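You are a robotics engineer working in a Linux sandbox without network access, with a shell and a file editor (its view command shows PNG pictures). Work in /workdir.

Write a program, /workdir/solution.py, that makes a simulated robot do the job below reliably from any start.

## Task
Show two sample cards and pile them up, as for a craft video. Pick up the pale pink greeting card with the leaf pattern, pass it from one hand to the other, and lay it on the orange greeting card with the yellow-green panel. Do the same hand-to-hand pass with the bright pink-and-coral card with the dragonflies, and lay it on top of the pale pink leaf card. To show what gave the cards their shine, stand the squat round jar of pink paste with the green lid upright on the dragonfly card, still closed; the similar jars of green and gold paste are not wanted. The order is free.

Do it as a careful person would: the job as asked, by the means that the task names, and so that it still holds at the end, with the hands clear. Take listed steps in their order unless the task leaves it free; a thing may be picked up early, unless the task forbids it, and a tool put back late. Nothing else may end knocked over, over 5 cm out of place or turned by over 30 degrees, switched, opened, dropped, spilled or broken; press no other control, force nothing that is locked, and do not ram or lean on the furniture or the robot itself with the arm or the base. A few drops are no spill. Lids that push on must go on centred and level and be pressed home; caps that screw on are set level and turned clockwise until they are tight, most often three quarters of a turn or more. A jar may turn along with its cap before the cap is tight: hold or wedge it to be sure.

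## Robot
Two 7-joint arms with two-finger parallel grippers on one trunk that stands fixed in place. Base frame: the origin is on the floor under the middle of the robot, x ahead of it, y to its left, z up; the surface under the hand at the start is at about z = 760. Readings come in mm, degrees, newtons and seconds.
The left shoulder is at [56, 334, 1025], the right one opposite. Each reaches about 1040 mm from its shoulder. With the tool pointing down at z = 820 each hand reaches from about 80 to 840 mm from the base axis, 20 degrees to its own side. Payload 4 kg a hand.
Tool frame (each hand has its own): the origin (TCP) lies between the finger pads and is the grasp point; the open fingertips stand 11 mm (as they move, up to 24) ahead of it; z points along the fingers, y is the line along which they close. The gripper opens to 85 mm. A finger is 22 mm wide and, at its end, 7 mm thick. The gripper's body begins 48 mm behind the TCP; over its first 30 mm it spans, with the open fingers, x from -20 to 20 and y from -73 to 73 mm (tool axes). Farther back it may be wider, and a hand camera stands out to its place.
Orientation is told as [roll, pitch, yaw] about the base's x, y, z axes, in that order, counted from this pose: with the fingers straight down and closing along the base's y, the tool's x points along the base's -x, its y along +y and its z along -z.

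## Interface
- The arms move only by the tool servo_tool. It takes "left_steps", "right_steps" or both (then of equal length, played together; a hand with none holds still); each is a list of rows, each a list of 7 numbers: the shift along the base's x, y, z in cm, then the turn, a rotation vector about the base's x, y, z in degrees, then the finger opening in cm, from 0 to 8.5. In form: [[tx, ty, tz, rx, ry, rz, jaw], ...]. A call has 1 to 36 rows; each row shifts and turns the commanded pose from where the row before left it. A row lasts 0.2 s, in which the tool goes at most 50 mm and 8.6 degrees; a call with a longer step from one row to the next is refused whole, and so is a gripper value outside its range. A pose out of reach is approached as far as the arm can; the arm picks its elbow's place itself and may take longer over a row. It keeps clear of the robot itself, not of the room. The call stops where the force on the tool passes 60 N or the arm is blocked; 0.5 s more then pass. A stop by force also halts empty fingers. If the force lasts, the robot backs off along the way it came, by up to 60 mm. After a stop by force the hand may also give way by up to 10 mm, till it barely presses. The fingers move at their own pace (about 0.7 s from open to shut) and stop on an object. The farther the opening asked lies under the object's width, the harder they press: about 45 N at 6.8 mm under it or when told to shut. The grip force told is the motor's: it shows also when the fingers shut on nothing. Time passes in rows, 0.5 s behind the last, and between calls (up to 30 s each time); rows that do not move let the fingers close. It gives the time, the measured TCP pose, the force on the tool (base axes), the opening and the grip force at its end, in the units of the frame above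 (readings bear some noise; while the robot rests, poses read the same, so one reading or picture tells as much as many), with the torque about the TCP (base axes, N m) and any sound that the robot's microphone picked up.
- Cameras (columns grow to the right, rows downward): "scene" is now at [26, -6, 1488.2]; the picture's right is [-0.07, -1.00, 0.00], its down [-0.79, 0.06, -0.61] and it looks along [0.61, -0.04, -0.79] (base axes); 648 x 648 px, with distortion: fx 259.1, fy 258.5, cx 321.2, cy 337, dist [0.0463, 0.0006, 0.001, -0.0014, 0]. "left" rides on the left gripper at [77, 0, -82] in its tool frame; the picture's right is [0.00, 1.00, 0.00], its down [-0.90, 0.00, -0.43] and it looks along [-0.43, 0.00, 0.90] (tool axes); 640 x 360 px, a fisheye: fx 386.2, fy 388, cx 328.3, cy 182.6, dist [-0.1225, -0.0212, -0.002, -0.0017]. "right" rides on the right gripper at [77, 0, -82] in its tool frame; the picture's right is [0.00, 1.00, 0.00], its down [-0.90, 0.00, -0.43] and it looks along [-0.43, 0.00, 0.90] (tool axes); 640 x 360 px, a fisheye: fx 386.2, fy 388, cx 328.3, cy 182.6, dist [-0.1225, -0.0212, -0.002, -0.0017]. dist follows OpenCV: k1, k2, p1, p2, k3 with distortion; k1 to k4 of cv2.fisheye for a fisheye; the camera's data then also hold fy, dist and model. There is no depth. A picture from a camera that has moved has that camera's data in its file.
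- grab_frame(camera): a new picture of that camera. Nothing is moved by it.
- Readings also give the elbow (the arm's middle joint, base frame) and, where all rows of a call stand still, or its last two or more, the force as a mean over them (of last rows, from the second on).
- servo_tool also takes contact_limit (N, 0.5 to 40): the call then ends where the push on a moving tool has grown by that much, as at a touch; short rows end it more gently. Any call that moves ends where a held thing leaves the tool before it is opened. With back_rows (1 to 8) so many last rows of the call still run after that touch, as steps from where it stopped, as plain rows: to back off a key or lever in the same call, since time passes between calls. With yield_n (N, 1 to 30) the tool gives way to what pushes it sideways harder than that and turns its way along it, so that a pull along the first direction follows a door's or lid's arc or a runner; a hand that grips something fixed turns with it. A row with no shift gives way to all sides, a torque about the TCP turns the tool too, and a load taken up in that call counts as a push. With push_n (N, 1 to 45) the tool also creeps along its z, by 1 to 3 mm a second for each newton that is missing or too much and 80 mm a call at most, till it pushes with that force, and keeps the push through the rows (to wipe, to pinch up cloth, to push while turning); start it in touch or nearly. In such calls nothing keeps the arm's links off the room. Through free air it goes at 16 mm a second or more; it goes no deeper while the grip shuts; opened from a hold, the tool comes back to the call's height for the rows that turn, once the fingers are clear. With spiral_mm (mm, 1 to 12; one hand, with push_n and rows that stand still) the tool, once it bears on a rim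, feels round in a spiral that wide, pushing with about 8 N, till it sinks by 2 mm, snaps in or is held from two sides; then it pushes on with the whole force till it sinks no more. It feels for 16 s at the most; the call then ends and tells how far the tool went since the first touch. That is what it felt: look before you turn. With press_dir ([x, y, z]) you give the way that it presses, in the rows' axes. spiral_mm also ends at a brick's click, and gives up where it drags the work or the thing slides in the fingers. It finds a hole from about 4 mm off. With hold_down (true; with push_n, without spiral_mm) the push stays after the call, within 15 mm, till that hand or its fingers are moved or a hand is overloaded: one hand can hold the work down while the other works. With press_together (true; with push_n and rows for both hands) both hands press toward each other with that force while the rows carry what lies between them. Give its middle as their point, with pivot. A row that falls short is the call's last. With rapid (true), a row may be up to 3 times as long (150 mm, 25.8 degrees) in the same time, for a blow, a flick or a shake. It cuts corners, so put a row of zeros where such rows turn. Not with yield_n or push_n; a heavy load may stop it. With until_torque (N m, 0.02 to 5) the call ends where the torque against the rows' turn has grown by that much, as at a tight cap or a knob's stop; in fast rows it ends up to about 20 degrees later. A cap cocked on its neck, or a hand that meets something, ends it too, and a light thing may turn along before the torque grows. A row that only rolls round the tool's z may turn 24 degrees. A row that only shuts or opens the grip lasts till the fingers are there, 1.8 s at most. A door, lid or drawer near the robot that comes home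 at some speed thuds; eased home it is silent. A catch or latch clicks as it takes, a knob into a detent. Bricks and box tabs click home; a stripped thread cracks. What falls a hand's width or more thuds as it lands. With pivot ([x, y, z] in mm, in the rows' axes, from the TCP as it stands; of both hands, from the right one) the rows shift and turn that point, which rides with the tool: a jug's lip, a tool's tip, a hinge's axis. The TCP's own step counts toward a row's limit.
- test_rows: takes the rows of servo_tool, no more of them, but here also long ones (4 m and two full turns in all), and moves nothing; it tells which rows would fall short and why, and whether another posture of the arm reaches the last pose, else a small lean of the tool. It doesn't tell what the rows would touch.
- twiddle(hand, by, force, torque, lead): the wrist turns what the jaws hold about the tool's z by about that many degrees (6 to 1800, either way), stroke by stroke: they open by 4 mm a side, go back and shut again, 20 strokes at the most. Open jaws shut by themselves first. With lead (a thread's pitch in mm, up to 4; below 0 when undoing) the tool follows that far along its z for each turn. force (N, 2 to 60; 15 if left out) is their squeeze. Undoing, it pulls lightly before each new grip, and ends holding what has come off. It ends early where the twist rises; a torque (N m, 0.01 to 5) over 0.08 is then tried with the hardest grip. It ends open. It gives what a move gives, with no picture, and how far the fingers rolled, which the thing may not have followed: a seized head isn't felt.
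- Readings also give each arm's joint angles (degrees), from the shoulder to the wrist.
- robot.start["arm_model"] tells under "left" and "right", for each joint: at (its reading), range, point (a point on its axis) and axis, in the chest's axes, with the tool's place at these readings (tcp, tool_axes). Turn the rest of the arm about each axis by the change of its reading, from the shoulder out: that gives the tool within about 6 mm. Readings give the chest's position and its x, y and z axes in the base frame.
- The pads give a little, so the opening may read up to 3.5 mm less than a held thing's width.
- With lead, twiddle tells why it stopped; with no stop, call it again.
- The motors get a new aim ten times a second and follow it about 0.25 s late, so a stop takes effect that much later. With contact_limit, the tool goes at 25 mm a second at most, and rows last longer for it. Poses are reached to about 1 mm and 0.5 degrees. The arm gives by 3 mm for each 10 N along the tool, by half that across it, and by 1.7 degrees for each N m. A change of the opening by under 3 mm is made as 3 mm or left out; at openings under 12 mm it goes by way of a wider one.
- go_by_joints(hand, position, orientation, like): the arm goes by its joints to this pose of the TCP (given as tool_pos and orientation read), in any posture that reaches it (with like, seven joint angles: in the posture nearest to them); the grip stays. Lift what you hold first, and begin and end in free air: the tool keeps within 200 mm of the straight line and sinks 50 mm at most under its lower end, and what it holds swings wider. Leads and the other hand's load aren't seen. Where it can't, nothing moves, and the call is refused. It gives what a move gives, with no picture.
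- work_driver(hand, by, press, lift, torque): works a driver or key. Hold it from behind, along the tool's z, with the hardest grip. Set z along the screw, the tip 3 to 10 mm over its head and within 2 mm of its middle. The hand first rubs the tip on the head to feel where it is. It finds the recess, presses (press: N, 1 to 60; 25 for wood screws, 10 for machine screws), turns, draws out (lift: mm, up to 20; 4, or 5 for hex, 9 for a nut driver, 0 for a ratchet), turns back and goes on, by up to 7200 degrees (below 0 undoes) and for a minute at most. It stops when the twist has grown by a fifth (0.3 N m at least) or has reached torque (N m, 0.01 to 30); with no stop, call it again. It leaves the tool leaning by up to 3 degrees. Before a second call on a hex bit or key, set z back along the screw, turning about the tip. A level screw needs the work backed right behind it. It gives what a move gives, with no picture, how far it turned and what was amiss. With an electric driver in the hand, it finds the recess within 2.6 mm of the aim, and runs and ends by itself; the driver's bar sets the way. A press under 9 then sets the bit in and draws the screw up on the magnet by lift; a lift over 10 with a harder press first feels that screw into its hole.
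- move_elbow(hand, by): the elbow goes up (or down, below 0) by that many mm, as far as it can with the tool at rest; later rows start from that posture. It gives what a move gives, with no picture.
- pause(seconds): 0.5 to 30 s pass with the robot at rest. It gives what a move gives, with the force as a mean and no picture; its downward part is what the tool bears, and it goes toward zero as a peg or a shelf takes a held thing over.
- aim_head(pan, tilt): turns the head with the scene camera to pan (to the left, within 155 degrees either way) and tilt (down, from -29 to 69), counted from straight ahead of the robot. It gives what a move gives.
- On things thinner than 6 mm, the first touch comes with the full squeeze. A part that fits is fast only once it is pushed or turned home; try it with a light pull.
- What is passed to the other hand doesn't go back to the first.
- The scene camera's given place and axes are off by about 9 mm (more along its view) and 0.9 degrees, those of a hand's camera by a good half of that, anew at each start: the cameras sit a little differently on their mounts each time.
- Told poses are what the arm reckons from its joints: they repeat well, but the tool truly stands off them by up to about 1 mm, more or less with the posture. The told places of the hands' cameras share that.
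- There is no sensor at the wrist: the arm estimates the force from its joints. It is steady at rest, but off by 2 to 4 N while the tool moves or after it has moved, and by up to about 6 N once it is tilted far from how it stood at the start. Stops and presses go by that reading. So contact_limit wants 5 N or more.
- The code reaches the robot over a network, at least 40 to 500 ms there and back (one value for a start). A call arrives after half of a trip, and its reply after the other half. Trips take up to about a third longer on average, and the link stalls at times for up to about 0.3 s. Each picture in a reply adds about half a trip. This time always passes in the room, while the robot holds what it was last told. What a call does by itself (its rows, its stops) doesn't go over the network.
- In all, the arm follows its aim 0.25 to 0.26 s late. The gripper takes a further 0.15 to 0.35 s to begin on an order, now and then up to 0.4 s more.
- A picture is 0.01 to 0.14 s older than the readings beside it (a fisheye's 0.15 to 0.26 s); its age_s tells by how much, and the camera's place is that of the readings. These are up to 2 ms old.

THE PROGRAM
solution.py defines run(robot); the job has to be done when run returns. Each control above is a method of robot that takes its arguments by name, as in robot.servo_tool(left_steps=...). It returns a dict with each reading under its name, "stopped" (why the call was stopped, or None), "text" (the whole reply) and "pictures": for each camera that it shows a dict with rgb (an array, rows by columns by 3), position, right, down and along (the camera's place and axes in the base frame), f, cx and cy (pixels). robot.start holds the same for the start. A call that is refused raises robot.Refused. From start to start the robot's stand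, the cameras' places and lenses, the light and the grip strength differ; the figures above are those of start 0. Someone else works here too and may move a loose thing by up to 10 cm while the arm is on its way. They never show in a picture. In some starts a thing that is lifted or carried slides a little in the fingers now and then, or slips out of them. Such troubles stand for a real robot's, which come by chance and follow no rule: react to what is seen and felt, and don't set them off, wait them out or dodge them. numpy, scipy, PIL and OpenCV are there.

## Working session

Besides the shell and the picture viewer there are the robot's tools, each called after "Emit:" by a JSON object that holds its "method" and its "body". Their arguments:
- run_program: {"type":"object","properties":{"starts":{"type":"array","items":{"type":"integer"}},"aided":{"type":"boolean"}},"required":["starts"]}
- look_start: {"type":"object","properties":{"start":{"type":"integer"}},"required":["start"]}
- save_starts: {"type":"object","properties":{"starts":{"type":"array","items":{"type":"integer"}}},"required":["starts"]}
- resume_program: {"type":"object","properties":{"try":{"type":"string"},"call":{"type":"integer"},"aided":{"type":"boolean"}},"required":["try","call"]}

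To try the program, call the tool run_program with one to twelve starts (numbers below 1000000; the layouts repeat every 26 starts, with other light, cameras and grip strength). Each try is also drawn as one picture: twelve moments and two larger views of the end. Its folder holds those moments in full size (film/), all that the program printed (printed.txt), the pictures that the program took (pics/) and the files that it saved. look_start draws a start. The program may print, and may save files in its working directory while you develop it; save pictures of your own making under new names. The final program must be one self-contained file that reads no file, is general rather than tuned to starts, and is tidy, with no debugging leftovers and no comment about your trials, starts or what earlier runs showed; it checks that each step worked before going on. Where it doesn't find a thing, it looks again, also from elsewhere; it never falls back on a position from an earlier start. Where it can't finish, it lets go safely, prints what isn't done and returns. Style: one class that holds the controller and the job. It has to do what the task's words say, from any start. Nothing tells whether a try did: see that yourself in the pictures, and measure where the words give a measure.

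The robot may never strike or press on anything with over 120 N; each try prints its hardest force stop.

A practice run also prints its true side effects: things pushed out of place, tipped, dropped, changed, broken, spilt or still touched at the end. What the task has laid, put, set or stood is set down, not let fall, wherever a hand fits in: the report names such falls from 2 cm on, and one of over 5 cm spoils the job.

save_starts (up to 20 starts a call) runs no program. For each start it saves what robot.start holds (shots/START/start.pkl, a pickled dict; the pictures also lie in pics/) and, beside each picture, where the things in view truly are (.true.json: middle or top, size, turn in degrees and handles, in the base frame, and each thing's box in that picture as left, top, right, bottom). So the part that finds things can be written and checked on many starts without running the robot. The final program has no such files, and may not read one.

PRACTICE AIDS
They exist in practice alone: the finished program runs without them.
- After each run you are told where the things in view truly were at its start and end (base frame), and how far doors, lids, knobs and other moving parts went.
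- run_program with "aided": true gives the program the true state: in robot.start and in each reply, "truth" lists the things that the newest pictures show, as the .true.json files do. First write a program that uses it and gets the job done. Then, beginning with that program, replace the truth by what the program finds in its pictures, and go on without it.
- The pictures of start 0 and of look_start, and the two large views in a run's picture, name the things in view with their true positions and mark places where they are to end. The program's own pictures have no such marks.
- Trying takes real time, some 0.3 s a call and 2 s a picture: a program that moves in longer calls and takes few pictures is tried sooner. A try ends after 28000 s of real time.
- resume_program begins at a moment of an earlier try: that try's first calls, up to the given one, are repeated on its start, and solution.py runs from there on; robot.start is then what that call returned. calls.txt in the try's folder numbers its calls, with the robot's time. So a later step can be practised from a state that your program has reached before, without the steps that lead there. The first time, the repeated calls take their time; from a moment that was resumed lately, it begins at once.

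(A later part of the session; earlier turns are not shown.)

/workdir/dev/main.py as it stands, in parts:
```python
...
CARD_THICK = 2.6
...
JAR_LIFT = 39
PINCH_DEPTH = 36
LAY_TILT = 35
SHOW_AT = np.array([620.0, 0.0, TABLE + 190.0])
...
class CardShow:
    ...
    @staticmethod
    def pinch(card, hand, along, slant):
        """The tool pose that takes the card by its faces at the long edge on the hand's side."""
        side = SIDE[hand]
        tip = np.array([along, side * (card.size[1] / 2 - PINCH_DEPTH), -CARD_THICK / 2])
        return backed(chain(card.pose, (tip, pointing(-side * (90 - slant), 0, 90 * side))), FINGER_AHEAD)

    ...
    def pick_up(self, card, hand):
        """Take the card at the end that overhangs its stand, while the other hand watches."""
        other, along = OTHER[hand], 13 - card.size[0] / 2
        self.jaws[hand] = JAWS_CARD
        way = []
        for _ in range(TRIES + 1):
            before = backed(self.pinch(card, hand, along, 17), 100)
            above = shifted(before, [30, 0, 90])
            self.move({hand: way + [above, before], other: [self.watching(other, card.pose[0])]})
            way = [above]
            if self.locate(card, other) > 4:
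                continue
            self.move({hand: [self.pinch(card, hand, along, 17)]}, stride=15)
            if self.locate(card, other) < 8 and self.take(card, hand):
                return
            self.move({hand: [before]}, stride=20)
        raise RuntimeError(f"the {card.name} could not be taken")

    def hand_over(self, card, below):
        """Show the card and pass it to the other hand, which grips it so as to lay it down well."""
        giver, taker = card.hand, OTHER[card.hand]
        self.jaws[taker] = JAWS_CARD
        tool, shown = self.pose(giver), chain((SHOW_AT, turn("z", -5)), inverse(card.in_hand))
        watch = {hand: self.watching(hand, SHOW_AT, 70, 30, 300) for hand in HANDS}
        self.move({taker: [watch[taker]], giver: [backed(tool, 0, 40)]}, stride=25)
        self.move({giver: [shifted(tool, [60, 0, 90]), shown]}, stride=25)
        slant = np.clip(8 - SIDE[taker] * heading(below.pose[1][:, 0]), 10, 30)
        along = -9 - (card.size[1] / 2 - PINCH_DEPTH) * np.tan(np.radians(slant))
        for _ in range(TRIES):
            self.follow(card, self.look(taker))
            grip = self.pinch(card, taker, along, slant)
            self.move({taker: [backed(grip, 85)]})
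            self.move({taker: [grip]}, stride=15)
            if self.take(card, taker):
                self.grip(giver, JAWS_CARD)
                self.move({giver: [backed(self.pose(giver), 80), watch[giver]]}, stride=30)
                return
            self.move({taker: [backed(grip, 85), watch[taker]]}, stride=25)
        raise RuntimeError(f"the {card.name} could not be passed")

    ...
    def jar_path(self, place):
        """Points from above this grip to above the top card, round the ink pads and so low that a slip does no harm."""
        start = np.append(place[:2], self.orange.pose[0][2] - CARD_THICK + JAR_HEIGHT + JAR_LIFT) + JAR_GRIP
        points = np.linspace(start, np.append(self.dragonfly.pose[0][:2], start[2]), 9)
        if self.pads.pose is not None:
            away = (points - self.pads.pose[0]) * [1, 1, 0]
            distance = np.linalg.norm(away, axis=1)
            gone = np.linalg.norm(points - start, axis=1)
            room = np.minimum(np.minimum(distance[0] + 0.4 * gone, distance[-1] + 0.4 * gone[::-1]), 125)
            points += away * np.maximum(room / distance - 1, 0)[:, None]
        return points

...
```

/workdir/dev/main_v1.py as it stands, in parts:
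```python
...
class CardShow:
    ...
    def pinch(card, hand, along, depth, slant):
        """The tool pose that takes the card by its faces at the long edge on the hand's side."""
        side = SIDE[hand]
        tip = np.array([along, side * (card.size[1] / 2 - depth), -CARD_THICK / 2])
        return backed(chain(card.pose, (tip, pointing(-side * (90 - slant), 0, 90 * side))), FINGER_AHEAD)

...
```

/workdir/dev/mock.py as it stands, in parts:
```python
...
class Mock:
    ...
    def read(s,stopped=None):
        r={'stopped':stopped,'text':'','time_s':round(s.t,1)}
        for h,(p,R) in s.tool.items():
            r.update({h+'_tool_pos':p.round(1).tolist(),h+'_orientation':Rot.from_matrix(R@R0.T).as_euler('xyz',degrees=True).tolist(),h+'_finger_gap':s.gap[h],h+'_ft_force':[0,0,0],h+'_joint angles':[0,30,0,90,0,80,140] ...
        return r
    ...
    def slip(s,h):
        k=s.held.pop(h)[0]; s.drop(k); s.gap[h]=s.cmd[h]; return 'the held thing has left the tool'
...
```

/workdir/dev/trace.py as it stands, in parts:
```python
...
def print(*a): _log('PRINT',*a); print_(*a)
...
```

```bash
cd /workdir; cat dev/mock.py; ls runs/018_start7 runs/018_start7/pics | head -60; tail -40 runs/018_start7/log.txt | cut -c1-220
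```

```text
import pickle,numpy as np,cv2,sys,os,runpy
from scipy.spatial.transform import Rotation as Rot
R0=np.diag([-1.,1,-1]); TEX=pickle.load(open('/workdir/dev/tex.pkl','rb')); S0=pickle.load(open('/workdir/shots/0/start.pkl','rb'))
def Rz(a): return Rot.from_euler('z',a,degrees=True).as_matrix()
def Ry(a): return Rot.from_euler('y',a,degrees=True).as_matrix()
def flat(c): return np.full((2,2,3),c,np.uint8)
NAME={'P':'pale pink greeting card','D':'dragonfly greeting card','O':'orange greeting card','J':'pink mousse jar'}
class Mock:
    class Refused(Exception): pass
    def __init__(s,seed=0,hook=None,shift=(0,0)):
        g=s.g=np.random.default_rng(seed); s.hook=hook; s.n=0; s.t=0
        s.tool={h:[np.array(S0[h+'_tool_pos']),R0.copy()] for h in('left','right')}; s.gap={'left':85.,'right':85.}; s.held={}; s.cmd={'left':85.,'right':85.}
        s.o={'P':[np.array([450,-100,859.]),np.eye(3)],'D':[np.array([483,132,849.]),np.eye(3)],'O':[np.array([727,62,768.]),Rz(-21)],'J':[np.array([857,-59,806.]),Rz(2)]}
        s.half={'P':(84.5,64.5),'D':(90.5,66.5),'O':(78.5,63.5),'J':(33.5,33.5)}
        s.err={c:(g.normal(0,3 if c!='scene' else 8,3),Rot.from_rotvec(g.normal(0,.35 if c!='scene' else .7,3),degrees=True).as_matrix()) for c in('left','right','scene')}
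        s.head=(0,50); s.rays={}; s.box=np.array([480,-100.]); s.rack=np.array([480,150.])
        s.shift=np.array([*shift,0.]); s.box=s.box+shift; s.rack=s.rack+shift
        for v in s.o.values(): v[0]=v[0]+s.shift
        for c in s.err:
            p=S0['pictures'][c]; h,w=p['rgb'].shape[:2]; uv=np.stack(np.meshgrid(np.arange(w),np.arange(h)),-1).reshape(-1,1,2).astype(float)
            K=np.array([[p['f'],0,p['cx']],[0,p['fy'],p['cy']],[0,0,1]]); d=np.array(p['dist'],float)
            n=(cv2.fisheye.undistortPoints(uv,K,d[:4]) if c!='scene' else cv2.undistortPoints(uv,K,d)).reshape(h,w,2)
            s.rays[c]=np.dstack([np.clip(n,-20,20),np.ones((h,w))]).astype(np.float32)
        s.start=s.read()
    def read(s,stopped=None):
        r={'stopped':stopped,'text':'','time_s':round(s.t,1)}
        for h,(p,R) in s.tool.items():
            r.update({h+'_tool_pos':p.round(1).tolist(),h+'_orientation':Rot.from_matrix(R@R0.T).as_euler('xyz',degrees=True).tolist(),h+'_finger_gap':s.gap[h],h+'_ft_force':[0,0,0],h+'_joint angles':[0,30,0,90,0,80,140],h+'_grasp_force':0})
        return r
    def surface(s,c,skip):
        z=766 if 560<c[0]-s.shift[0]<930 and -155<c[1]-s.shift[1]<450 else 760
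        if np.abs(c[:2]-s.box).max()<65: z=856.5
        if (np.abs(c[:2]-s.rack)<[60,85]).all(): z=846.5
        for k in 'OPD':
            q=s.o[k][1].T@(c-s.o[k][0])
            if k!=skip and k not in[v[0] for v in s.held.values()] and (np.abs(q[:2])<s.half[k]).all() and q[2]>-1: z=max(z,s.o[k][0][2])
        return z
    def drop(s,k):
        c,F=s.o[k]; c=c.copy(); c[2]=s.surface(c,k)+(40 if k=='J' else 2.6); s.o[k]=[c,Rz(np.degrees(np.arctan2(F[1,0],F[0,0])))]
    def jaws(s,h,g):
        p,R=s.tool[h]; s.cmd[h]=g
        if h in s.held:
            k=s.held[h][0]
            if g>(69 if k=='J' else 3):
                del s.held[h]; s.gap[h]=g
                if k not in[v[0] for v in s.held.values()]: s.drop(k)
            return
        for k,(c,F) in s.o.items():
            q=F.T@(p+R[:,2]*(0 if k=='J' else 12)-c)
            if (k=='J' and g<67<s.gap[h] and np.hypot(*q[:2])<12 and -20<q[2]<8) or (k!='J' and g<2<s.gap[h] and abs(q[2])<12 and (np.abs(q[:2])<s.half[k]).all() and abs(R[:,1]@F[:,2])>.8):
                s.held[h]=(k,R.T@(c-p),R.T@F); s.gap[h]=68.8 if k=='J' else 2.5; return
        s.gap[h]=g
    def slip(s,h):
        k=s.held.pop(h)[0]; s.drop(k); s.gap[h]=s.cmd[h]; return 'the held thing has left the tool'
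    def servo_tool(s,left_steps=None,right_steps=None,contact_limit=None,**kw):
        s.n+=1; rows={h:r for h,r in(('left',left_steps),('right',right_steps)) if r}
        assert len({len(r) for r in rows.values()})==1 and all(1<=len(r)<=36 for r in rows.values())
        for i in range(len(next(iter(rows.values())))):
            for h,r in rows.items():
                r=np.array(r[i]); assert np.linalg.norm(r[:3])<=5 and np.linalg.norm(r[3:6])<=8.6 and 0<=r[6]<=8.5
                T=s.tool[h]; T[0]=T[0]+r[:3]*10; T[1]=Rot.from_rotvec(r[3:6],degrees=True).as_matrix()@T[1]; s.jaws(h,r[6]*10)
                if h in s.held:
                    k,a,A=s.held[h]; s.o[k]=[T[0]+T[1]@a,T[1]@A]
                    if k=='J' and contact_limit and s.o[k][0][2]-40<s.surface(s.o[k][0],k): return s.read('touch')
                elif s.gap[h]<12:
                    for k in 'PD':
                        c,F=s.o[k]; q=F.T@(T[0]+24*T[1][:,2]-c)
                        if q[2]<.5 and (np.abs(q[:2])<s.half[k]).all():
                            if r[2]<0 and contact_limit: return s.read('touch')
                            s.o[k][0]=c+[r[0]*10,r[1]*10,0]; s.drop(k)
            s.t+=.2
            for h in rows:
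                v=s.tool[h][0]-310*s.tool[h][1][:,2]-[56,334 if h=='left' else -334,1025]; d=np.linalg.norm(v)
                if d>737:
                    s.tool[h][0]=s.tool[h][0]-v/d*(d-735); print('  short',s.n,h,i+1,round(d))
                    return dict(s.read(),text=f'{h} hand out of reach, approached as far as the arm can: row {i+1} (row')
            st=s.hook(s) if s.hook else None
            if st: return s.read(st)
        for h in rows:
            d=np.linalg.norm(s.tool[h][0]-310*s.tool[h][1][:,2]-[56,334 if h=='left' else -334,1025])
            if not 275<d<715: print('  reach',s.n,h,round(d),s.tool[h][0].round())
        s.t+=.7; return s.read()
    def test_rows(s,left_steps=None,right_steps=None):
        h='left' if left_steps else 'right'; p,R=s.tool[h]
        for r in left_steps or right_steps:
            p=p+np.array(r[:3])*10; R=Rot.from_rotvec(r[3:6],degrees=True).as_matrix()@R
            if not 243<np.linalg.norm(p-310*R[:,2]-[56,334 if h=='left' else -334,1025])<735: return {'text':'short','stopped':None}
        return {'text':'every row is in reach','stopped':None}
    def aim_head(s,pan,tilt): s.head=(pan,tilt); return s.read()
    def pause(s,seconds): return s.read()
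    def grab_frame(s,camera):
        if camera=='scene': p=np.array([26,0,1488.]); A=Rz(s.head[0])@Ry(s.head[1])@np.array([[0,0,1],[-1,0,0],[0,-1,0.]])
        else: t,R=s.tool[camera]; p=t+R@[77,0,-82]; A=R@Ry(-25.5)@np.array([[0,-1,0],[1,0,0],[0,0,1.]])
        e=s.err[camera]; P=p+A@e[0]; D=s.rays[camera]@(A@e[1]).T.astype(np.float32)
        I=np.eye(3); Q=[((700,0,760),I,(400,900),flat(150)),((745,147,766),I,(185,302),flat(15)),((750,-60,766.1),I,(160,80),flat(155))]
        Q=[(c+s.shift,*r) for c,*r in Q]
        Q+=[((*s.box,z),I,(65,65),flat((110,55,80))) for z in range(766,857,15)]+[((*s.rack,z),I,(60,85),flat((100,80,50))) for z in range(770,847,15)]
        Q+=[((770,-68,z)+s.shift,Rz(-29),(38,38),flat((35,45,70))) for z in range(770,822,10)]+[((770,-68,821)+s.shift,Rz(-29),(25,25),flat((150,135,40)))]
        Q+=[(c,F,s.half[k],TEX[k]) for k,(c,F) in s.o.items()]
        img=np.full(D.shape,120,np.uint8); depth=np.full(D.shape[:2],1e9,np.float32)
        for c,F,half,tex in Q:
            o=(F.T@(P-c)).astype(np.float32); d=D@F.astype(np.float32); t=-o[2]/(d[...,2]+1e-9); u=o[0]+t*d[...,0]; v=o[1]+t*d[...,1]
            m=(t>0)&(t<depth)&(abs(u)<half[0])&(abs(v)<half[1])
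            if half[0]==33.5: m&=np.hypot(u,v)<33.5
            depth[m]=t[m]
            img[m]=tex[0,0] if len(tex)==2 else cv2.remap(tex,((v+half[1])*2).astype(np.float32),((u+half[0])*2).astype(np.float32),cv2.INTER_LINEAR,borderMode=cv2.BORDER_REPLICATE)[m]
        img=np.clip(cv2.GaussianBlur(img,(0,0),.7)+s.g.normal(0,2,img.shape),0,255).astype(np.uint8)
        pic=dict(S0['pictures'][camera],rgb=img,position=p.tolist(),right=A[:,0].tolist(),down=A[:,1].tolist(),along=A[:,2].tolist()); s.last=img
        return {'stopped':None,'pictures':{camera:pic},'truth':[dict(name=NAME[k],centre=c.round().tolist(),yaw=np.degrees(np.arctan2(F[1,0],F[0,0]))-90,tilt=0) for k,(c,F) in s.o.items()]}
def go(seed=0,hook=None,shift=(0,0),file='/workdir/solution.py'):
    os.makedirs('/workdir/tmp/mock',exist_ok=True); os.chdir('/workdir/tmp/mock')
    m=Mock(seed,hook,shift); runpy.run_path(file)['run'](m)
    print('END',{k:(v[0].round().tolist(),round(np.degrees(np.arctan2(v[1][1,0],v[1][0,0])))) for k,v in m.o.items()},m.held.keys(),m.n,round(m.t)); return m
if __name__=='__main__': go()
runs/018_start7:
calls.txt
film
film.png
log.txt
pics
printed.txt
solution.py

runs/018_start7/pics:
000_left.json
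000_left.png
000_right.json
000_right.png
000_scene.json
000_scene.png
003_scene.json
003_scene.png
006_left.json
006_left.png
007_right.json
007_right.png
010_left.json
010_left.png
011_right.json
011_right.png
013_left.json
013_left.png
014_right.json
014_right.png
017_left.json
017_left.png
018_right.json
018_right.png
020_left.json
020_left.png
021_right.json
021_right.png
024_left.json
024_left.png
025_right.json
025_right.png
027_left.json
027_left.png
028_right.json
028_right.png
032_left.json
032_left.png
034_left.json
034_left.png
040_left.json
040_left.png
050_right.json
050_right.png
053_right.json
053_right.png
056_right.json
056_right.png
058_right.json
058_right.png
#66 servo 94.0 L[397,135,849] g2.8 F1 q[-20,76,2,132,-86,90,-62] 
== hand_over dragonfly card pale pink card
#67 servo 96.4 L[397,135,889] g2.8 F2 q[-21,69,2,136,-86,90,-65] R[591,-156,1065] g33.2 F4 q[-8,38,-7,67,-41,86,-140] 
#68 servo 99.2 L[540,60,950] g2.8 F3 q[-7,57,-4,111,-96,85,-102] 
#69 pic right P[735, 25, 769]y-20t1 O[727, 12, 767]y-21t0 D[621, -1, 948]y-6t0 J[857, -109, 784]y2t0
    match dragonfly card () guess (620.3 -0.1 950.7 y-5.0) -> (620.0 0.7 950.7 y-4.2) n9
#70 servo 101.9 R[577,-134,949] g33.2 F2 q[-27,60,-20,104,-82,74,-110] 
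#71 servo 103.9 R[597,-52,950] g33.2 F1 q[-18,61,-24,102,-91,68,-108] 
#72 servo 105.7 R[597,-52,950] g2.8 F2 q[-18,61,-24,102,-91,68,-108] 
#73 servo 107.5 L[541,60,949] g32.9 F2 q[-7,57,-4,111,-96,86,-102] 
#74 servo 110.3 L[591,156,1066] g32.9 F1 q[1,38,11,67,-50,92,-135] 
== lay dragonfly card pale pink card
#75 servo 111.8 R[632,-115,931] g2.8 F2 q[-22,60,-20,100,-90,66,-109] 
#76 servo 113.2 L[662,169,978] g32.9 F1 q[5,43,15,67,-48,77,-139] 
#77 pic left P[735, 25, 769]y-20t1 O[727, 12, 767]y-21t0 D[660, -66, 925]y-12t5 J[857, -109, 784]y2t0
    match pale pink card () guess (735.6 24.1 771.9 y-20.7) -> (733.9 26.0 771.9 y-19.1) n19
#78 test every row is in reach
#79 servo 116.2 R[696,-23,859] g2.8 F3 q[1,52,-15,93,-95,30,-125] 
#80 pic left P[735, 25, 769]y-20t1 O[727, 12, 767]y-21t0 D[728, 11, 827]y-21t35 J[857, -109, 784]y2t0
    match dragonfly card () guess (729.1 13.6 828.5 y-19.1) -> (726.8 13.5 829.1 y-20.4) n8
goal (733.9 26.0 774.5 y-19.1) in_hand [-7.8  1.3 55.6]
#81 servo 118.0 R[707,-5,845] g2.8 F3 q[3,55,-14,88,-91,30,-129] 
#82 pic left P[735, 25, 769]y-20t1 O[727, 12, 767]y-21t0 D[738, 29, 812]y-19t35 J[857, -109, 784]y2t0
#83 servo 120.1 R[707,-5,845] g32.9 F4 q[3,55,-14,88,-90,30,-131] 
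#84 pic left P[736, 25, 769]y-20t1 O[727, 12, 767]y-21t0 D[736, 22, 805]y-19t31 J[857, -109, 784]y2t0
#85 servo 121.6 R[706,-6,824] g32.9 F3 q[6,56,-12,87,-86,28,-136] 
#86 pic left P[736, 25, 769]y-20t1 O[727, 12, 767]y-21t0 D[737, 22, 796]y-19t22 J[857, -109, 784]y2t0
#87 servo 123.2 R[705,-9,809] g32.9 F3 q[6,57,-11,86,-84,27,-137] 
#88 pic left P[736, 25, 769]y-19t1 O[727, 12, 767]y-21t0 D[736, 20, 789]y-19t16 J[857, -109, 784]y2t0
#89 servo 124.5 R[702,-18,812] g32.9 F1 q[6,56,-11,88,-85,27,-136] 
#90 pic left P[736, 25, 769]y-19t1 O[727, 12, 767]y-21t0 D[734, 14, 790]y-19t16 J[857, -109, 784]y2t0
#91 servo 125.9 R[699,-27,813] g32.9 F3 q[4,56,-11,89,-86,28,-133] 
#92 pic left P[736, 25, 769]y-19t1 O[727, 12, 767]y-21t0 D[734, 12, 788]y-19t14 J[857, -109, 784]y2t0
#93 servo 127.2 R[696,-36,814] g32.9 F3 q[3,55,-11,90,-86,28,-132] 
#94 pic left P[736, 25, 769]y-19t1 O[727, 12, 767]y-21t0 D[733, 10, 785]y-20t12 J[857, -109, 784]y2t0
#95 servo 130.2 R[540,-280,990] g32.9 F2 q[-34,43,-9,96,-59,82,-116] 
#96 pic left P[736, 25, 769]y-19t1 O[727, 12, 767]y-21t0 D[734, 12, 772]y-19t1 J[857, -109, 784]y2t0
    match dragonfly card () guess (733.9 26.0 774.5 y-19.1) -> (731.5 13.1 774.5 y-18.7) n10
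#97 servo 132.2 L[540,280,991] g32.9 F2 q[-23,42,10,97,-66,91,-111] 
PRINT Done: both cards are passed and piled up, and the jar stands on top.
```

```bash
cd /workdir; ls runs/018_start7/pics/*.png | tail -22; python3 - <<'E'
import cv2,glob,numpy as np
fs=sorted(glob.glob('runs/018_start7/pics/*_left.png'))[-9:]
print(fs)
ims=[cv2.imread(f) for f in fs]
rows=[np.hstack(ims[i:i+3]) for i in (0,3,6)]
cv2.imwrite('tmp/lay018.png',np.vstack(rows))
E
```

```text
runs/018_start7/pics/053_right.png
runs/018_start7/pics/056_right.png
runs/018_start7/pics/058_right.png
runs/018_start7/pics/060_right.png
runs/018_start7/pics/062_right.png
runs/018_start7/pics/065_right.png
runs/018_start7/pics/067_right.png
runs/018_start7/pics/069_right.png
runs/018_start7/pics/072_right.png
runs/018_start7/pics/075_right.png
runs/018_start7/pics/078_right.png
runs/018_start7/pics/083_right.png
runs/018_start7/pics/093_left.png
runs/018_start7/pics/096_left.png
runs/018_start7/pics/099_left.png
runs/018_start7/pics/101_left.png
runs/018_start7/pics/103_left.png
runs/018_start7/pics/105_left.png
runs/018_start7/pics/108_left.png
runs/018_start7/pics/110_left.png
runs/018_start7/pics/112_left.png
runs/018_start7/pics/114_left.png
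['runs/018_start7/pics/096_left.png', 'runs/018_start7/pics/099_left.png', 'runs/018_start7/pics/101_left.png', 'runs/018_start7/pics/103_left.png', 'runs/018_start7/pics/105_left.png', 'runs/018_start7/pics/108_left.png', 'runs/018_start7/pics/110_left.png', 'runs/018_start7/pics/112_left.png', 'runs/018_start7/pics/114_left.png']
```

View /workdir/tmp/lay018.png

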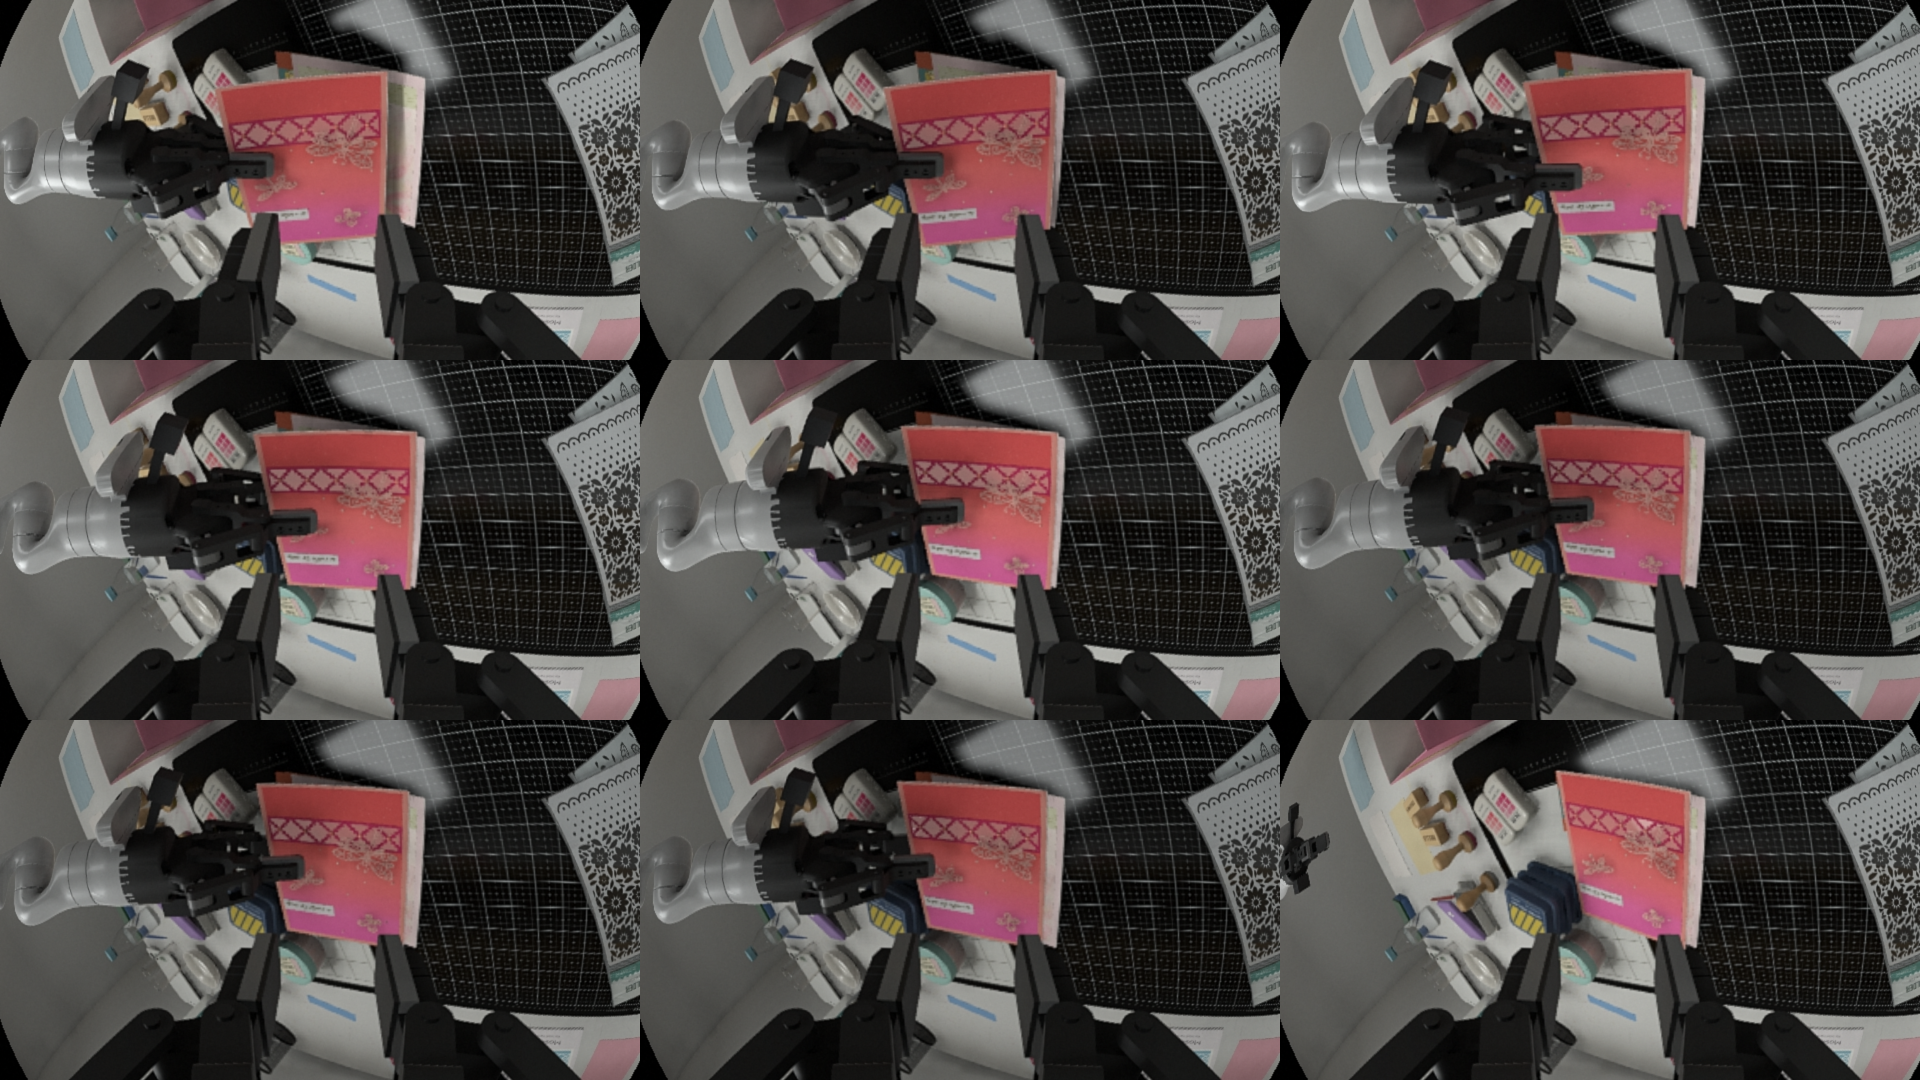

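```bash
cd /workdir; cp dev/main.py dev/main_v3.py; python3 - <<'E'
s=open('dev/main.py').read()
s=s.replace("PINCH_DEPTH = 36\n","PICK_DEPTH, PASS_DEPTH = 36, 29\n")
s=s.replace("def pinch(card, hand, along, slant):","def pinch(card, hand, along, slant, depth):")
s=s.replace("side * (card.size[1] / 2 - PINCH_DEPTH), -CARD_THICK / 2])","side * (card.size[1] / 2 - depth), -CARD_THICK / 2])")
s=s.replace("self.pinch(card, hand, along, 17)","self.pinch(card, hand, along, 17, PICK_DEPTH)")
s=s.replace("(card.size[1] / 2 - PINCH_DEPTH) * np.tan","(card.size[1] / 2 - PASS_DEPTH) * np.tan")
s=s.replace("self.pinch(card, taker, along, slant)","self.pinch(card, taker, along, slant, PASS_DEPTH)")
s=s.replace('"""Points from above this grip to above the top card, round the ink pads and so low that a slip does no harm."""','"""Points from above this grip to above the top card, round the ink pads and low in case of a slip."""')
open('dev/main.py','w').write(s)
E
grep -n PINCH dev/main.py; awk 'length>115' dev/main.py; cat dev/main.py dev/trace.py > solution.py; cd dev; python3 mock.py; diff main_v1.py main.py | grep -n "28\b" | head
```

```text
Done: both cards are passed and piled up, and the jar stands on top.
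END {'P': ([728.0, 70.0, 771.0], -20), 'D': ([731.0, 75.0, 773.0], -20), 'O': ([727.0, 62.0, 768.0], -21), 'J': ([731.0, 75.0, 813.0], 2)} dict_keys([]) 57 130
6:25c28
83:195c228
262:<         along = -9 - (card.size[1] / 2 - 28) * np.tan(np.radians(slant))
266:492,493c528,529
267:<             grip = self.pinch(card, taker, along, 28, slant)
532:628,639c719,724
```

Emit:
{"method": "run_program", "body": {"starts": [6,7,22], "aided": true}}

```text
start 6: the program ran to its end; ended at 174 s after 92 calls; force stops 0; side effects: none; picture: runs/019_start6/film.png
truly, at the start (base frame, mm): pale pink greeting card middle [500.0, -50.0, 857.0], turned -90.0 degrees; orange greeting card middle [777.0, 112.0, 767.0], turned -111.0 degrees; dragonfly greeting card middle [533.0, 182.0, 847.0], turned -90.0 degrees; pink mousse jar middle [907.0, -9.0, 784.0], turned -88.0 degrees; pale pink greeting card front middle [500.0, -50.0, 859.0], turned to -0.0 degrees (shut 0.0, open 178.0); dragonfly greeting card front middle [533.0, 182.0, 849.0], turned to -0.0 degrees (shut 0.0, open 178.0); gift box middle [530.0, -50.0, 808.0], turned -90.0 degrees; yellow blending tool middle [660.0, -155.0, 796.0], turned -90.0 degrees; wooden card rack middle [530.0, 200.0, 803.0], turned -90.0 degrees; wooden stamp middle [635.0, -255.0, 772.0], turned -82.0 degrees; pink blending tool middle [730.0, -155.0, 796.0], turned -90.0 degrees; wooden stamp middle [700.0, -240.0, 772.0], turned -96.0 degrees; coral dye pad lid middle [706.0, -44.0, 778.0], turned -66.0 degrees; coral dye ink pad middle [706.0, -44.0, 773.0], turned -66.0 degrees; pink dye pad lid middle [689.0, -7.0, 778.0], turned -66.0 degrees; pink dye ink pad middle [689.0, -7.0, 773.0], turned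 -66.0 degrees
truly, at the end (base frame, mm): pale pink greeting card middle [782.0, 125.0, 769.0], turned -106.0 degrees; orange greeting card middle [777.0, 112.0, 767.0], turned -111.0 degrees; dragonfly greeting card middle [782.0, 120.0, 772.0], turned -107.0 degrees; pink mousse jar middle [782.0, 120.0, 792.0], turned -88.0 degrees; wooden stamp middle [635.0, -255.0, 772.0], turned -82.0 degrees; wooden card rack middle [530.0, 200.0, 803.0], turned -90.0 degrees; pink mousse lid middle [782.0, 119.0, 808.0], turned -88.0 degrees; orange card flap middle [735.0, 125.0, 768.0], turned to -0.0 degrees (shut 0.0, open 178.0); yellow blending tool middle [660.0, -155.0, 796.0], turned -90.0 degrees; wooden stamp middle [700.0, -240.0, 772.0], turned -96.0 degrees; dragonfly greeting card front middle [782.0, 120.0, 773.0], turned to -0.0 degrees (shut 0.0, open 178.0); pale pink greeting card front middle [782.0, 125.0, 771.0], turned to -0.0 degrees (shut 0.0, open 178.0); glass craft mat middle [795.0, 197.0, 763.0], turned -90.0 degrees; cream card panel middle [695.0, -385.0, 760.0], turned -87.0 degrees; gift box middle [530.0, -50.0, 809.0], turned -90.0 degrees; pink blending tool middle [730.0, -155.0, 796.0], turned -90.0 degrees
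truly, parts that move: pale pink greeting card front turns from 0 (shut) to 178 (open) degrees: -0 at the start, -0 to -0 on the way, -0 at the end; dragonfly greeting card front turns from 0 (shut) to 178 (open) degrees: -0 at the start, -0 to -0 on the way, -0 at the end; leaf folder flap turns from 0 (shut) to 178 (open) degrees: -0 at the start, -0 to -0 on the way, -0 at the end; orange card flap turns from 0 (shut) to 178 (open) degrees: -0 at the start, -0 to -0 on the way, -0 at the end; punch lever turns from 0 (shut) to 15 (open) degrees: -0 at the start, -0 to -0 on the way, -0 at the end; flower folder flap turns from 0 (shut) to 178 (open) degrees: -0 at the start, -0 to -0 on the way, -0 at the end
Done: both cards are passed and piled up, and the jar stands on top.

start 7: the program ran to its end; ended at 161 s after 91 calls; force stops 0; side effects: none; picture: runs/019_start7/film.png
truly, at the start (base frame, mm): pale pink greeting card middle [450.0, -150.0, 857.0], turned -90.0 degrees; orange greeting card middle [727.0, 12.0, 767.0], turned -111.0 degrees; dragonfly greeting card middle [483.0, 82.0, 847.0], turned -90.0 degrees; pink mousse jar middle [857.0, -109.0, 784.0], turned -88.0 degrees; dragonfly greeting card front middle [483.0, 82.0, 849.0], turned to -0.0 degrees (shut 0.0, open 178.0); pale pink greeting card front middle [450.0, -150.0, 859.0], turned to -0.0 degrees (shut 0.0, open 178.0); wooden card rack middle [480.0, 100.0, 803.0], turned -90.0 degrees; gift box middle [480.0, -150.0, 808.0], turned -90.0 degrees; yellow blending tool middle [610.0, -255.0, 796.0], turned -90.0 degrees; wooden stamp middle [585.0, -355.0, 772.0], turned -82.0 degrees; wooden stamp middle [650.0, -340.0, 772.0], turned -96.0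 degrees; pink blending tool middle [680.0, -255.0, 796.0], turned -90.0 degrees; coral dye pad lid middle [656.0, -144.0, 778.0], turned -66.0 degrees; orange card flap middle [685.0, 25.0, 768.0], turned to -0.0 degrees (shut 0.0, open 178.0); leaf folder flap middle [707.0, 339.0, 769.0], turned to -0.0 degrees (shut 0.0, open 178.0); coral dye ink pad middle [656.0, -144.0, 773.0], turned -66.0 degrees
truly, at the end (base frame, mm): pale pink greeting card middle [736.0, 28.0, 769.0], turned -110.0 degrees; orange greeting card middle [727.0, 12.0, 767.0], turned -111.0 degrees; dragonfly greeting card middle [736.0, 19.0, 772.0], turned -109.0 degrees; pink mousse jar middle [735.0, 20.0, 792.0], turned -88.0 degrees; pink blending tool middle [680.0, -255.0, 796.0], turned -90.0 degrees; yellow blending tool middle [610.0, -255.0, 796.0], turned -90.0 degrees; coral dye pad lid middle [656.0, -144.0, 778.0], turned -66.0 degrees; yellow pigment pad lid middle [769.0, -118.0, 815.0], turned -119.0 degrees; white blending tool middle [750.0, -252.0, 796.0], turned -90.0 degrees; pink dye pad lid middle [639.0, -107.0, 778.0], turned -66.0 degrees; yellow pigment ink pad middle [769.0, -118.0, 809.0], turned -119.0 degrees; pink dye ink pad middle [639.0, -107.0, 773.0], turned -66.0 degrees; red pigment pad lid middle [770.0, -116.0, 797.0], turned -114.0 degrees; red pigment ink pad middle [770.0, -116.0, 791.0], turned -114.0 degrees; green pigment pad lid middle [768.0, -113.0, 779.0], turned -112.0 degrees; wooden stamp middle [650.0, -340.0, 772.0], turned -96.0 degrees
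truly, parts that move: dragonfly greeting card front turns from 0 (shut) to 178 (open) degrees: -0 at the start, -0 to -0 on the way, -0 at the end; pale pink greeting card front turns from 0 (shut) to 178 (open) degrees: -0 at the start, -0 to -0 on the way, -0 at the end; orange card flap turns from 0 (shut) to 178 (open) degrees: -0 at the start, -0 to -0 on the way, -0 at the end; leaf folder flap turns from 0 (shut) to 178 (open) degrees: -0 at the start, -0 to -0 on the way, -0 at the end; punch lever turns from 0 (shut) to 15 (open) degrees: -0 at the start, -0 to -0 on the way, -0 at the end; flower folder flap turns from 0 (shut) to 178 (open) degrees: -0 at the start, -0 to -0 on the way, -0 at the end
Done: both cards are passed and piled up, and the jar stands on top.

start 22: the program ran to its end; ended at 168 s after 91 calls; force stops 0; side effects: none; picture: runs/019_start22/film.png
truly, at the start (base frame, mm): pale pink greeting card middle [450.0, -100.0, 857.0], turned -90.0 degrees; orange greeting card middle [727.0, 62.0, 767.0], turned -111.0 degrees; dragonfly greeting card middle [483.0, 133.0, 847.0], turned -90.0 degrees; pink mousse jar middle [857.0, -59.0, 784.0], turned -88.0 degrees; dragonfly greeting card front middle [483.0, 133.0, 849.0], turned to -0.0 degrees (shut 0.0, open 178.0); pale pink greeting card front middle [450.0, -100.0, 859.0], turned to -0.0 degrees (shut 0.0, open 178.0); wooden card rack middle [480.0, 150.0, 803.0], turned -90.0 degrees; gift box middle [480.0, -100.0, 808.0], turned -90.0 degrees; orange card flap middle [685.0, 75.0, 768.0], turned to -0.0 degrees (shut 0.0, open 178.0); yellow blending tool middle [610.0, -205.0, 796.0], turned -90.0 degrees; glass craft mat middle [745.0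, 147.0, 763.0], turned -90.0 degrees; wooden stamp middle [585.0, -305.0, 772.0], turned -82.0 degrees; pink dye pad lid middle [639.0, -57.0, 778.0], turned -66.0 degrees; pink dye ink pad middle [639.0, -57.0, 773.0], turned -66.0 degrees; coral dye pad lid middle [656.0, -94.0, 778.0], turned -66.0 degrees; pink blending tool middle [680.0, -205.0, 796.0], turned -90.0 degrees
truly, at the end (base frame, mm): pale pink greeting card middle [733.0, 76.0, 769.0], turned -106.0 degrees; orange greeting card middle [727.0, 62.0, 767.0], turned -111.0 degrees; dragonfly greeting card middle [732.0, 71.0, 772.0], turned -107.0 degrees; pink mousse jar middle [732.0, 72.0, 792.0], turned -88.0 degrees; pink blending tool middle [680.0, -205.0, 796.0], turned -90.0 degrees; yellow blending tool middle [610.0, -205.0, 796.0], turned -90.0 degrees; white blending tool middle [750.0, -202.0, 796.0], turned -90.0 degrees; coral dye pad lid middle [656.0, -94.0, 778.0], turned -66.0 degrees; wooden stamp middle [650.0, -290.0, 772.0], turned -96.0 degrees; wooden card rack middle [480.0, 150.0, 803.0], turned -90.0 degrees; coral dye ink pad middle [656.0, -94.0, 773.0], turned -66.0 degrees; yellow pigment pad lid middle [770.0, -68.0, 815.0], turned -119.0 degrees; wooden stamp middle [585.0, -305.0, 772.0], turned -82.0 degrees; punch lever middle [799.0, -290.0, 807.0], turned to -0.0 degrees (shut 0.0, open 15.0); yellow pigment ink pad middle [770.0, -68.0, 809.0], turned -119.0 degrees; pink dye pad lid middle [639.0, -57.0, 778.0], turned -66.0 degrees
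truly, parts that move: dragonfly greeting card front turns from 0 (shut) to 178 (open) degrees: -0 at the start, -0 to -0 on the way, -0 at the end; pale pink greeting card front turns from 0 (shut) to 178 (open) degrees: -0 at the start, -0 to -0 on the way, -0 at the end; orange card flap turns from 0 (shut) to 178 (open) degrees: -0 at the start, -0 to -0 on the way, -0 at the end; leaf folder flap turns from 0 (shut) to 178 (open) degrees: -0 at the start, -0 to -0 on the way, -0 at the end; flower folder flap turns from 0 (shut) to 178 (open) degrees: -0 at the start, -0 to -0 on the way, -0 at the end; punch lever turns from 0 (shut) to 15 (open) degrees: -0 at the start, -0 to -0 on the way, -0 at the end
Done: both cards are passed and piled up, and the jar stands on top.
```

```bash
cd /workdir; python3 dev/summ.py 019; python3 dev/summ.py 017; for s in 6 7 22; do grep -A12 "== lay dragonfly" runs/019_start$s/log.txt | grep -v servo | cut -c1-200;  grep -A24 "== lay dragonfly" runs/019_start$s/log.txt | tail -12| grep -v servo | cut -c1-200; echo; done
```

```text
019_start22 rms 0.49 F 3 marg [132, 51, 122, 7, 64, 16, 6] P[1,15,-16] D[1,10,-17] J[1,11,2] | p:0,-1,0,0n15 p:-1,0,0,0n13 p:0,-2,0,2n18 d:0,0,0,0n12 p:0,1,0,2n18 d:1,0,0,-1n12 d:0,-4,0,0n14
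019_start6 rms 0.51 F 5 marg [134, 45, 131, 11, 63, 13, 1] P[0,14,-16] D[2,9,-17] J[2,9,2] | p:0,1,0,0n15 p:-1,-1,-1,0n16 p:1,-1,0,2n20 d:0,0,0,0n12 p:0,0,0,2n20 d:0,0,0,0n10 d:0,-4,0,-1n13
      #79 test left hand would fall short: row 2, 3, 4 (row 2: joint 4 at its end (1 is at the shoulder); short by 20.0 mm and 0.0 degrees; another posture of the ar
019_start7 rms 0.54 F 5 marg [125, 51, 90, 10, 62, 19, 10] P[3,18,-20] D[6,10,-19] J[5,10,2] | p:0,2,0,0n14 p:1,-2,-1,0n15 p:2,-2,0,2n18 d:0,1,0,1n9 p:-1,1,0,2n17 d:-2,0,0,-1n8 d:-1,-9,0,0n10
017_start0 rms 0.74 F 5 marg [130, 44, 105, 12, 64, 20, 5] P[2,15,-18] D[6,7,-18] J[4,7,2] | p:-1,3,0,0n16 p:-2,-1,-2,0n14 p:2,-2,0,1n19 d:-1,0,0,0n11 p:2,0,0,1n19 d:2,1,-1,0n9 d:0,-7,0,0n12
      #79 test left hand would fall short: row 2, 3, 4 (row 2: joint 4 at its end (1 is at the shoulder); short by 20.0 mm and 0.0 degrees; another posture of the ar
017_start54 rms 0.91 F 5 marg [130, 50, 105, 7, 62, 19, 13] P[2,12,-19] D[4,1,-19] J[-2,3,2] | p:-2,4,0,1n14 p:3,-5,-3,0n16 p:1,-3,0,1n20 d:1,4,0,2n9 p:-5,4,0,2n20 d:-6,-1,2,-2n14 d:-2,-11,0,0n12
017_start6 rms 0.59 F 5 marg [134, 46, 131, 11, 62, 13, 1] P[0,13,-16] D[2,2,-17] J[5,2,1] | p:-1,2,0,0n15 p:-3,-4,-3,-2n14 p:0,-1,0,2n19 d:0,1,0,1n10 p:0,0,0,2n19 d:0,0,0,-1n10 d:-1,-11,0,0n11
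      #79 test left hand would fall short: row 2, 3, 4 (row 2: joint 4 at its end (1 is at the shoulder); short by 25.0 mm and 0.0 degrees; another posture of the ar
017_start7 rms 0.55 F 4 marg [125, 50, 90, 10, 60, 18, 10] P[2,17,-20] D[5,5,-20] J[4,6,2] | p:-1,2,0,0n14 p:1,-2,-1,0n14 p:1,-1,0,1n18 d:0,2,0,1n10 p:-1,1,0,2n17 d:-3,0,1,-1n9 d:-2,-12,0,0n9
== lay dragonfly card pale pink card
#67 pic left P[782, 124, 769]y-16t1 O[777, 112, 767]y-21t0 D[709, 35, 924]y-9t5 J[907, -9, 784]y2t0
    match pale pink card () guess (781.3 123.9 770.9 y-17.8) -> (781.7 123.9 770.9 y-16.2) n20
#68 test every row is in reach
#70 pic left P[782, 124, 769]y-16t1 O[777, 112, 767]y-21t0 D[779, 109, 826]y-17t35 J[907, -9, 784]y2t0
    match dragonfly card () guess (778.1 111.0 828.3 y-16.2) -> (778.5 111.0 828.2 y-16.7) n10
== put_down dragonfly card
#76 pic left P[782, 125, 769]y-16t1 O[777, 112, 767]y-21t0 D[782, 120, 772]y-17t1 J[907, -9, 784]y2t0
    match dragonfly card () guess (781.7 123.9 773.5 y-16.2) -> (782.0 120.1 773.5 y-16.8) n13
== stand_jar
== take_jar left
#79 test left hand would fall short: row 2, 3, 4 (row 2: joint 4 at its end (1 is at the shoulder); short by 20.0 mm and 0.0 degrees; another posture of the ar
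#80 test every row is in reach
#82 pic left O[777, 112, 767]y-21t0 D[782, 120, 772]y-17t1 J[907, -9, 784]y2t0

== lay dragonfly card pale pink card
#67 pic left P[735, 27, 769]y-20t1 O[727, 12, 767]y-21t0 D[659, -62, 924]y-12t5 J[857, -109, 784]y2t0
    match pale pink card () guess (735.5 27.0 771.7 y-20.8) -> (734.7 28.2 771.7 y-19.3) n17
#68 test every row is in reach
#70 pic left P[735, 27, 769]y-20t1 O[727, 12, 767]y-21t0 D[730, 14, 825]y-21t35 J[857, -109, 784]y2t0
    match dragonfly card () guess (730.2 16.2 828.0 y-19.3) -> (727.8 16.6 828.2 y-20.4) n8
== put_down dragonfly card
#76 pic left P[736, 28, 769]y-20t1 O[727, 12, 767]y-21t0 D[736, 19, 772]y-19t1 J[857, -109, 784]y2t0
    match dragonfly card () guess (734.7 28.2 774.3 y-19.3) -> (734.1 19.6 774.3 y-18.8) n10
== stand_jar
== take_jar right
#79 test every row is in reach
#81 pic right P[736, 28, 769]y-20t1 O[727, 12, 767]y-21t0 D[736, 19, 772]y-19t1 J[857, -109, 784]y2t0
    match dragonfly card (110, 20) guess (734.1 19.6 774.3 y-18.8) -> None

== lay dragonfly card pale pink card
#67 pic left P[732, 76, 769]y-17t1 O[727, 62, 767]y-21t0 D[658, -15, 925]y-10t5 J[857, -59, 784]y2t0
    match pale pink card () guess (731.0 73.7 771.1 y-18.2) -> (731.2 74.8 771.1 y-16.3) n18
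#68 test every row is in reach
#70 pic left P[732, 76, 769]y-17t1 O[727, 62, 767]y-21t0 D[729, 61, 827]y-17t35 J[857, -59, 784]y2t0
    match dragonfly card () guess (728.1 61.6 827.7 y-16.2) -> (728.7 61.4 827.6 y-16.8) n12
== put_down dragonfly card
#76 pic left P[733, 76, 769]y-16t1 O[727, 62, 767]y-21t0 D[732, 70, 772]y-17t1 J[857, -59, 784]y2t0
    match dragonfly card () guess (731.2 74.8 773.7 y-16.3) -> (730.9 70.4 773.7 y-16.7) n14
== stand_jar
== take_jar right
#79 test every row is in reach
#81 pic right P[733, 76, 769]y-16t1 O[727, 62, 767]y-21t0 D[732, 70, 772]y-17t1 J[857, -59, 784]y2t0
    match dragonfly card (110, 20) guess (730.9 70.4 773.7 y-16.7) -> (730.7 72.1 773.7 y-16.9) n6
```

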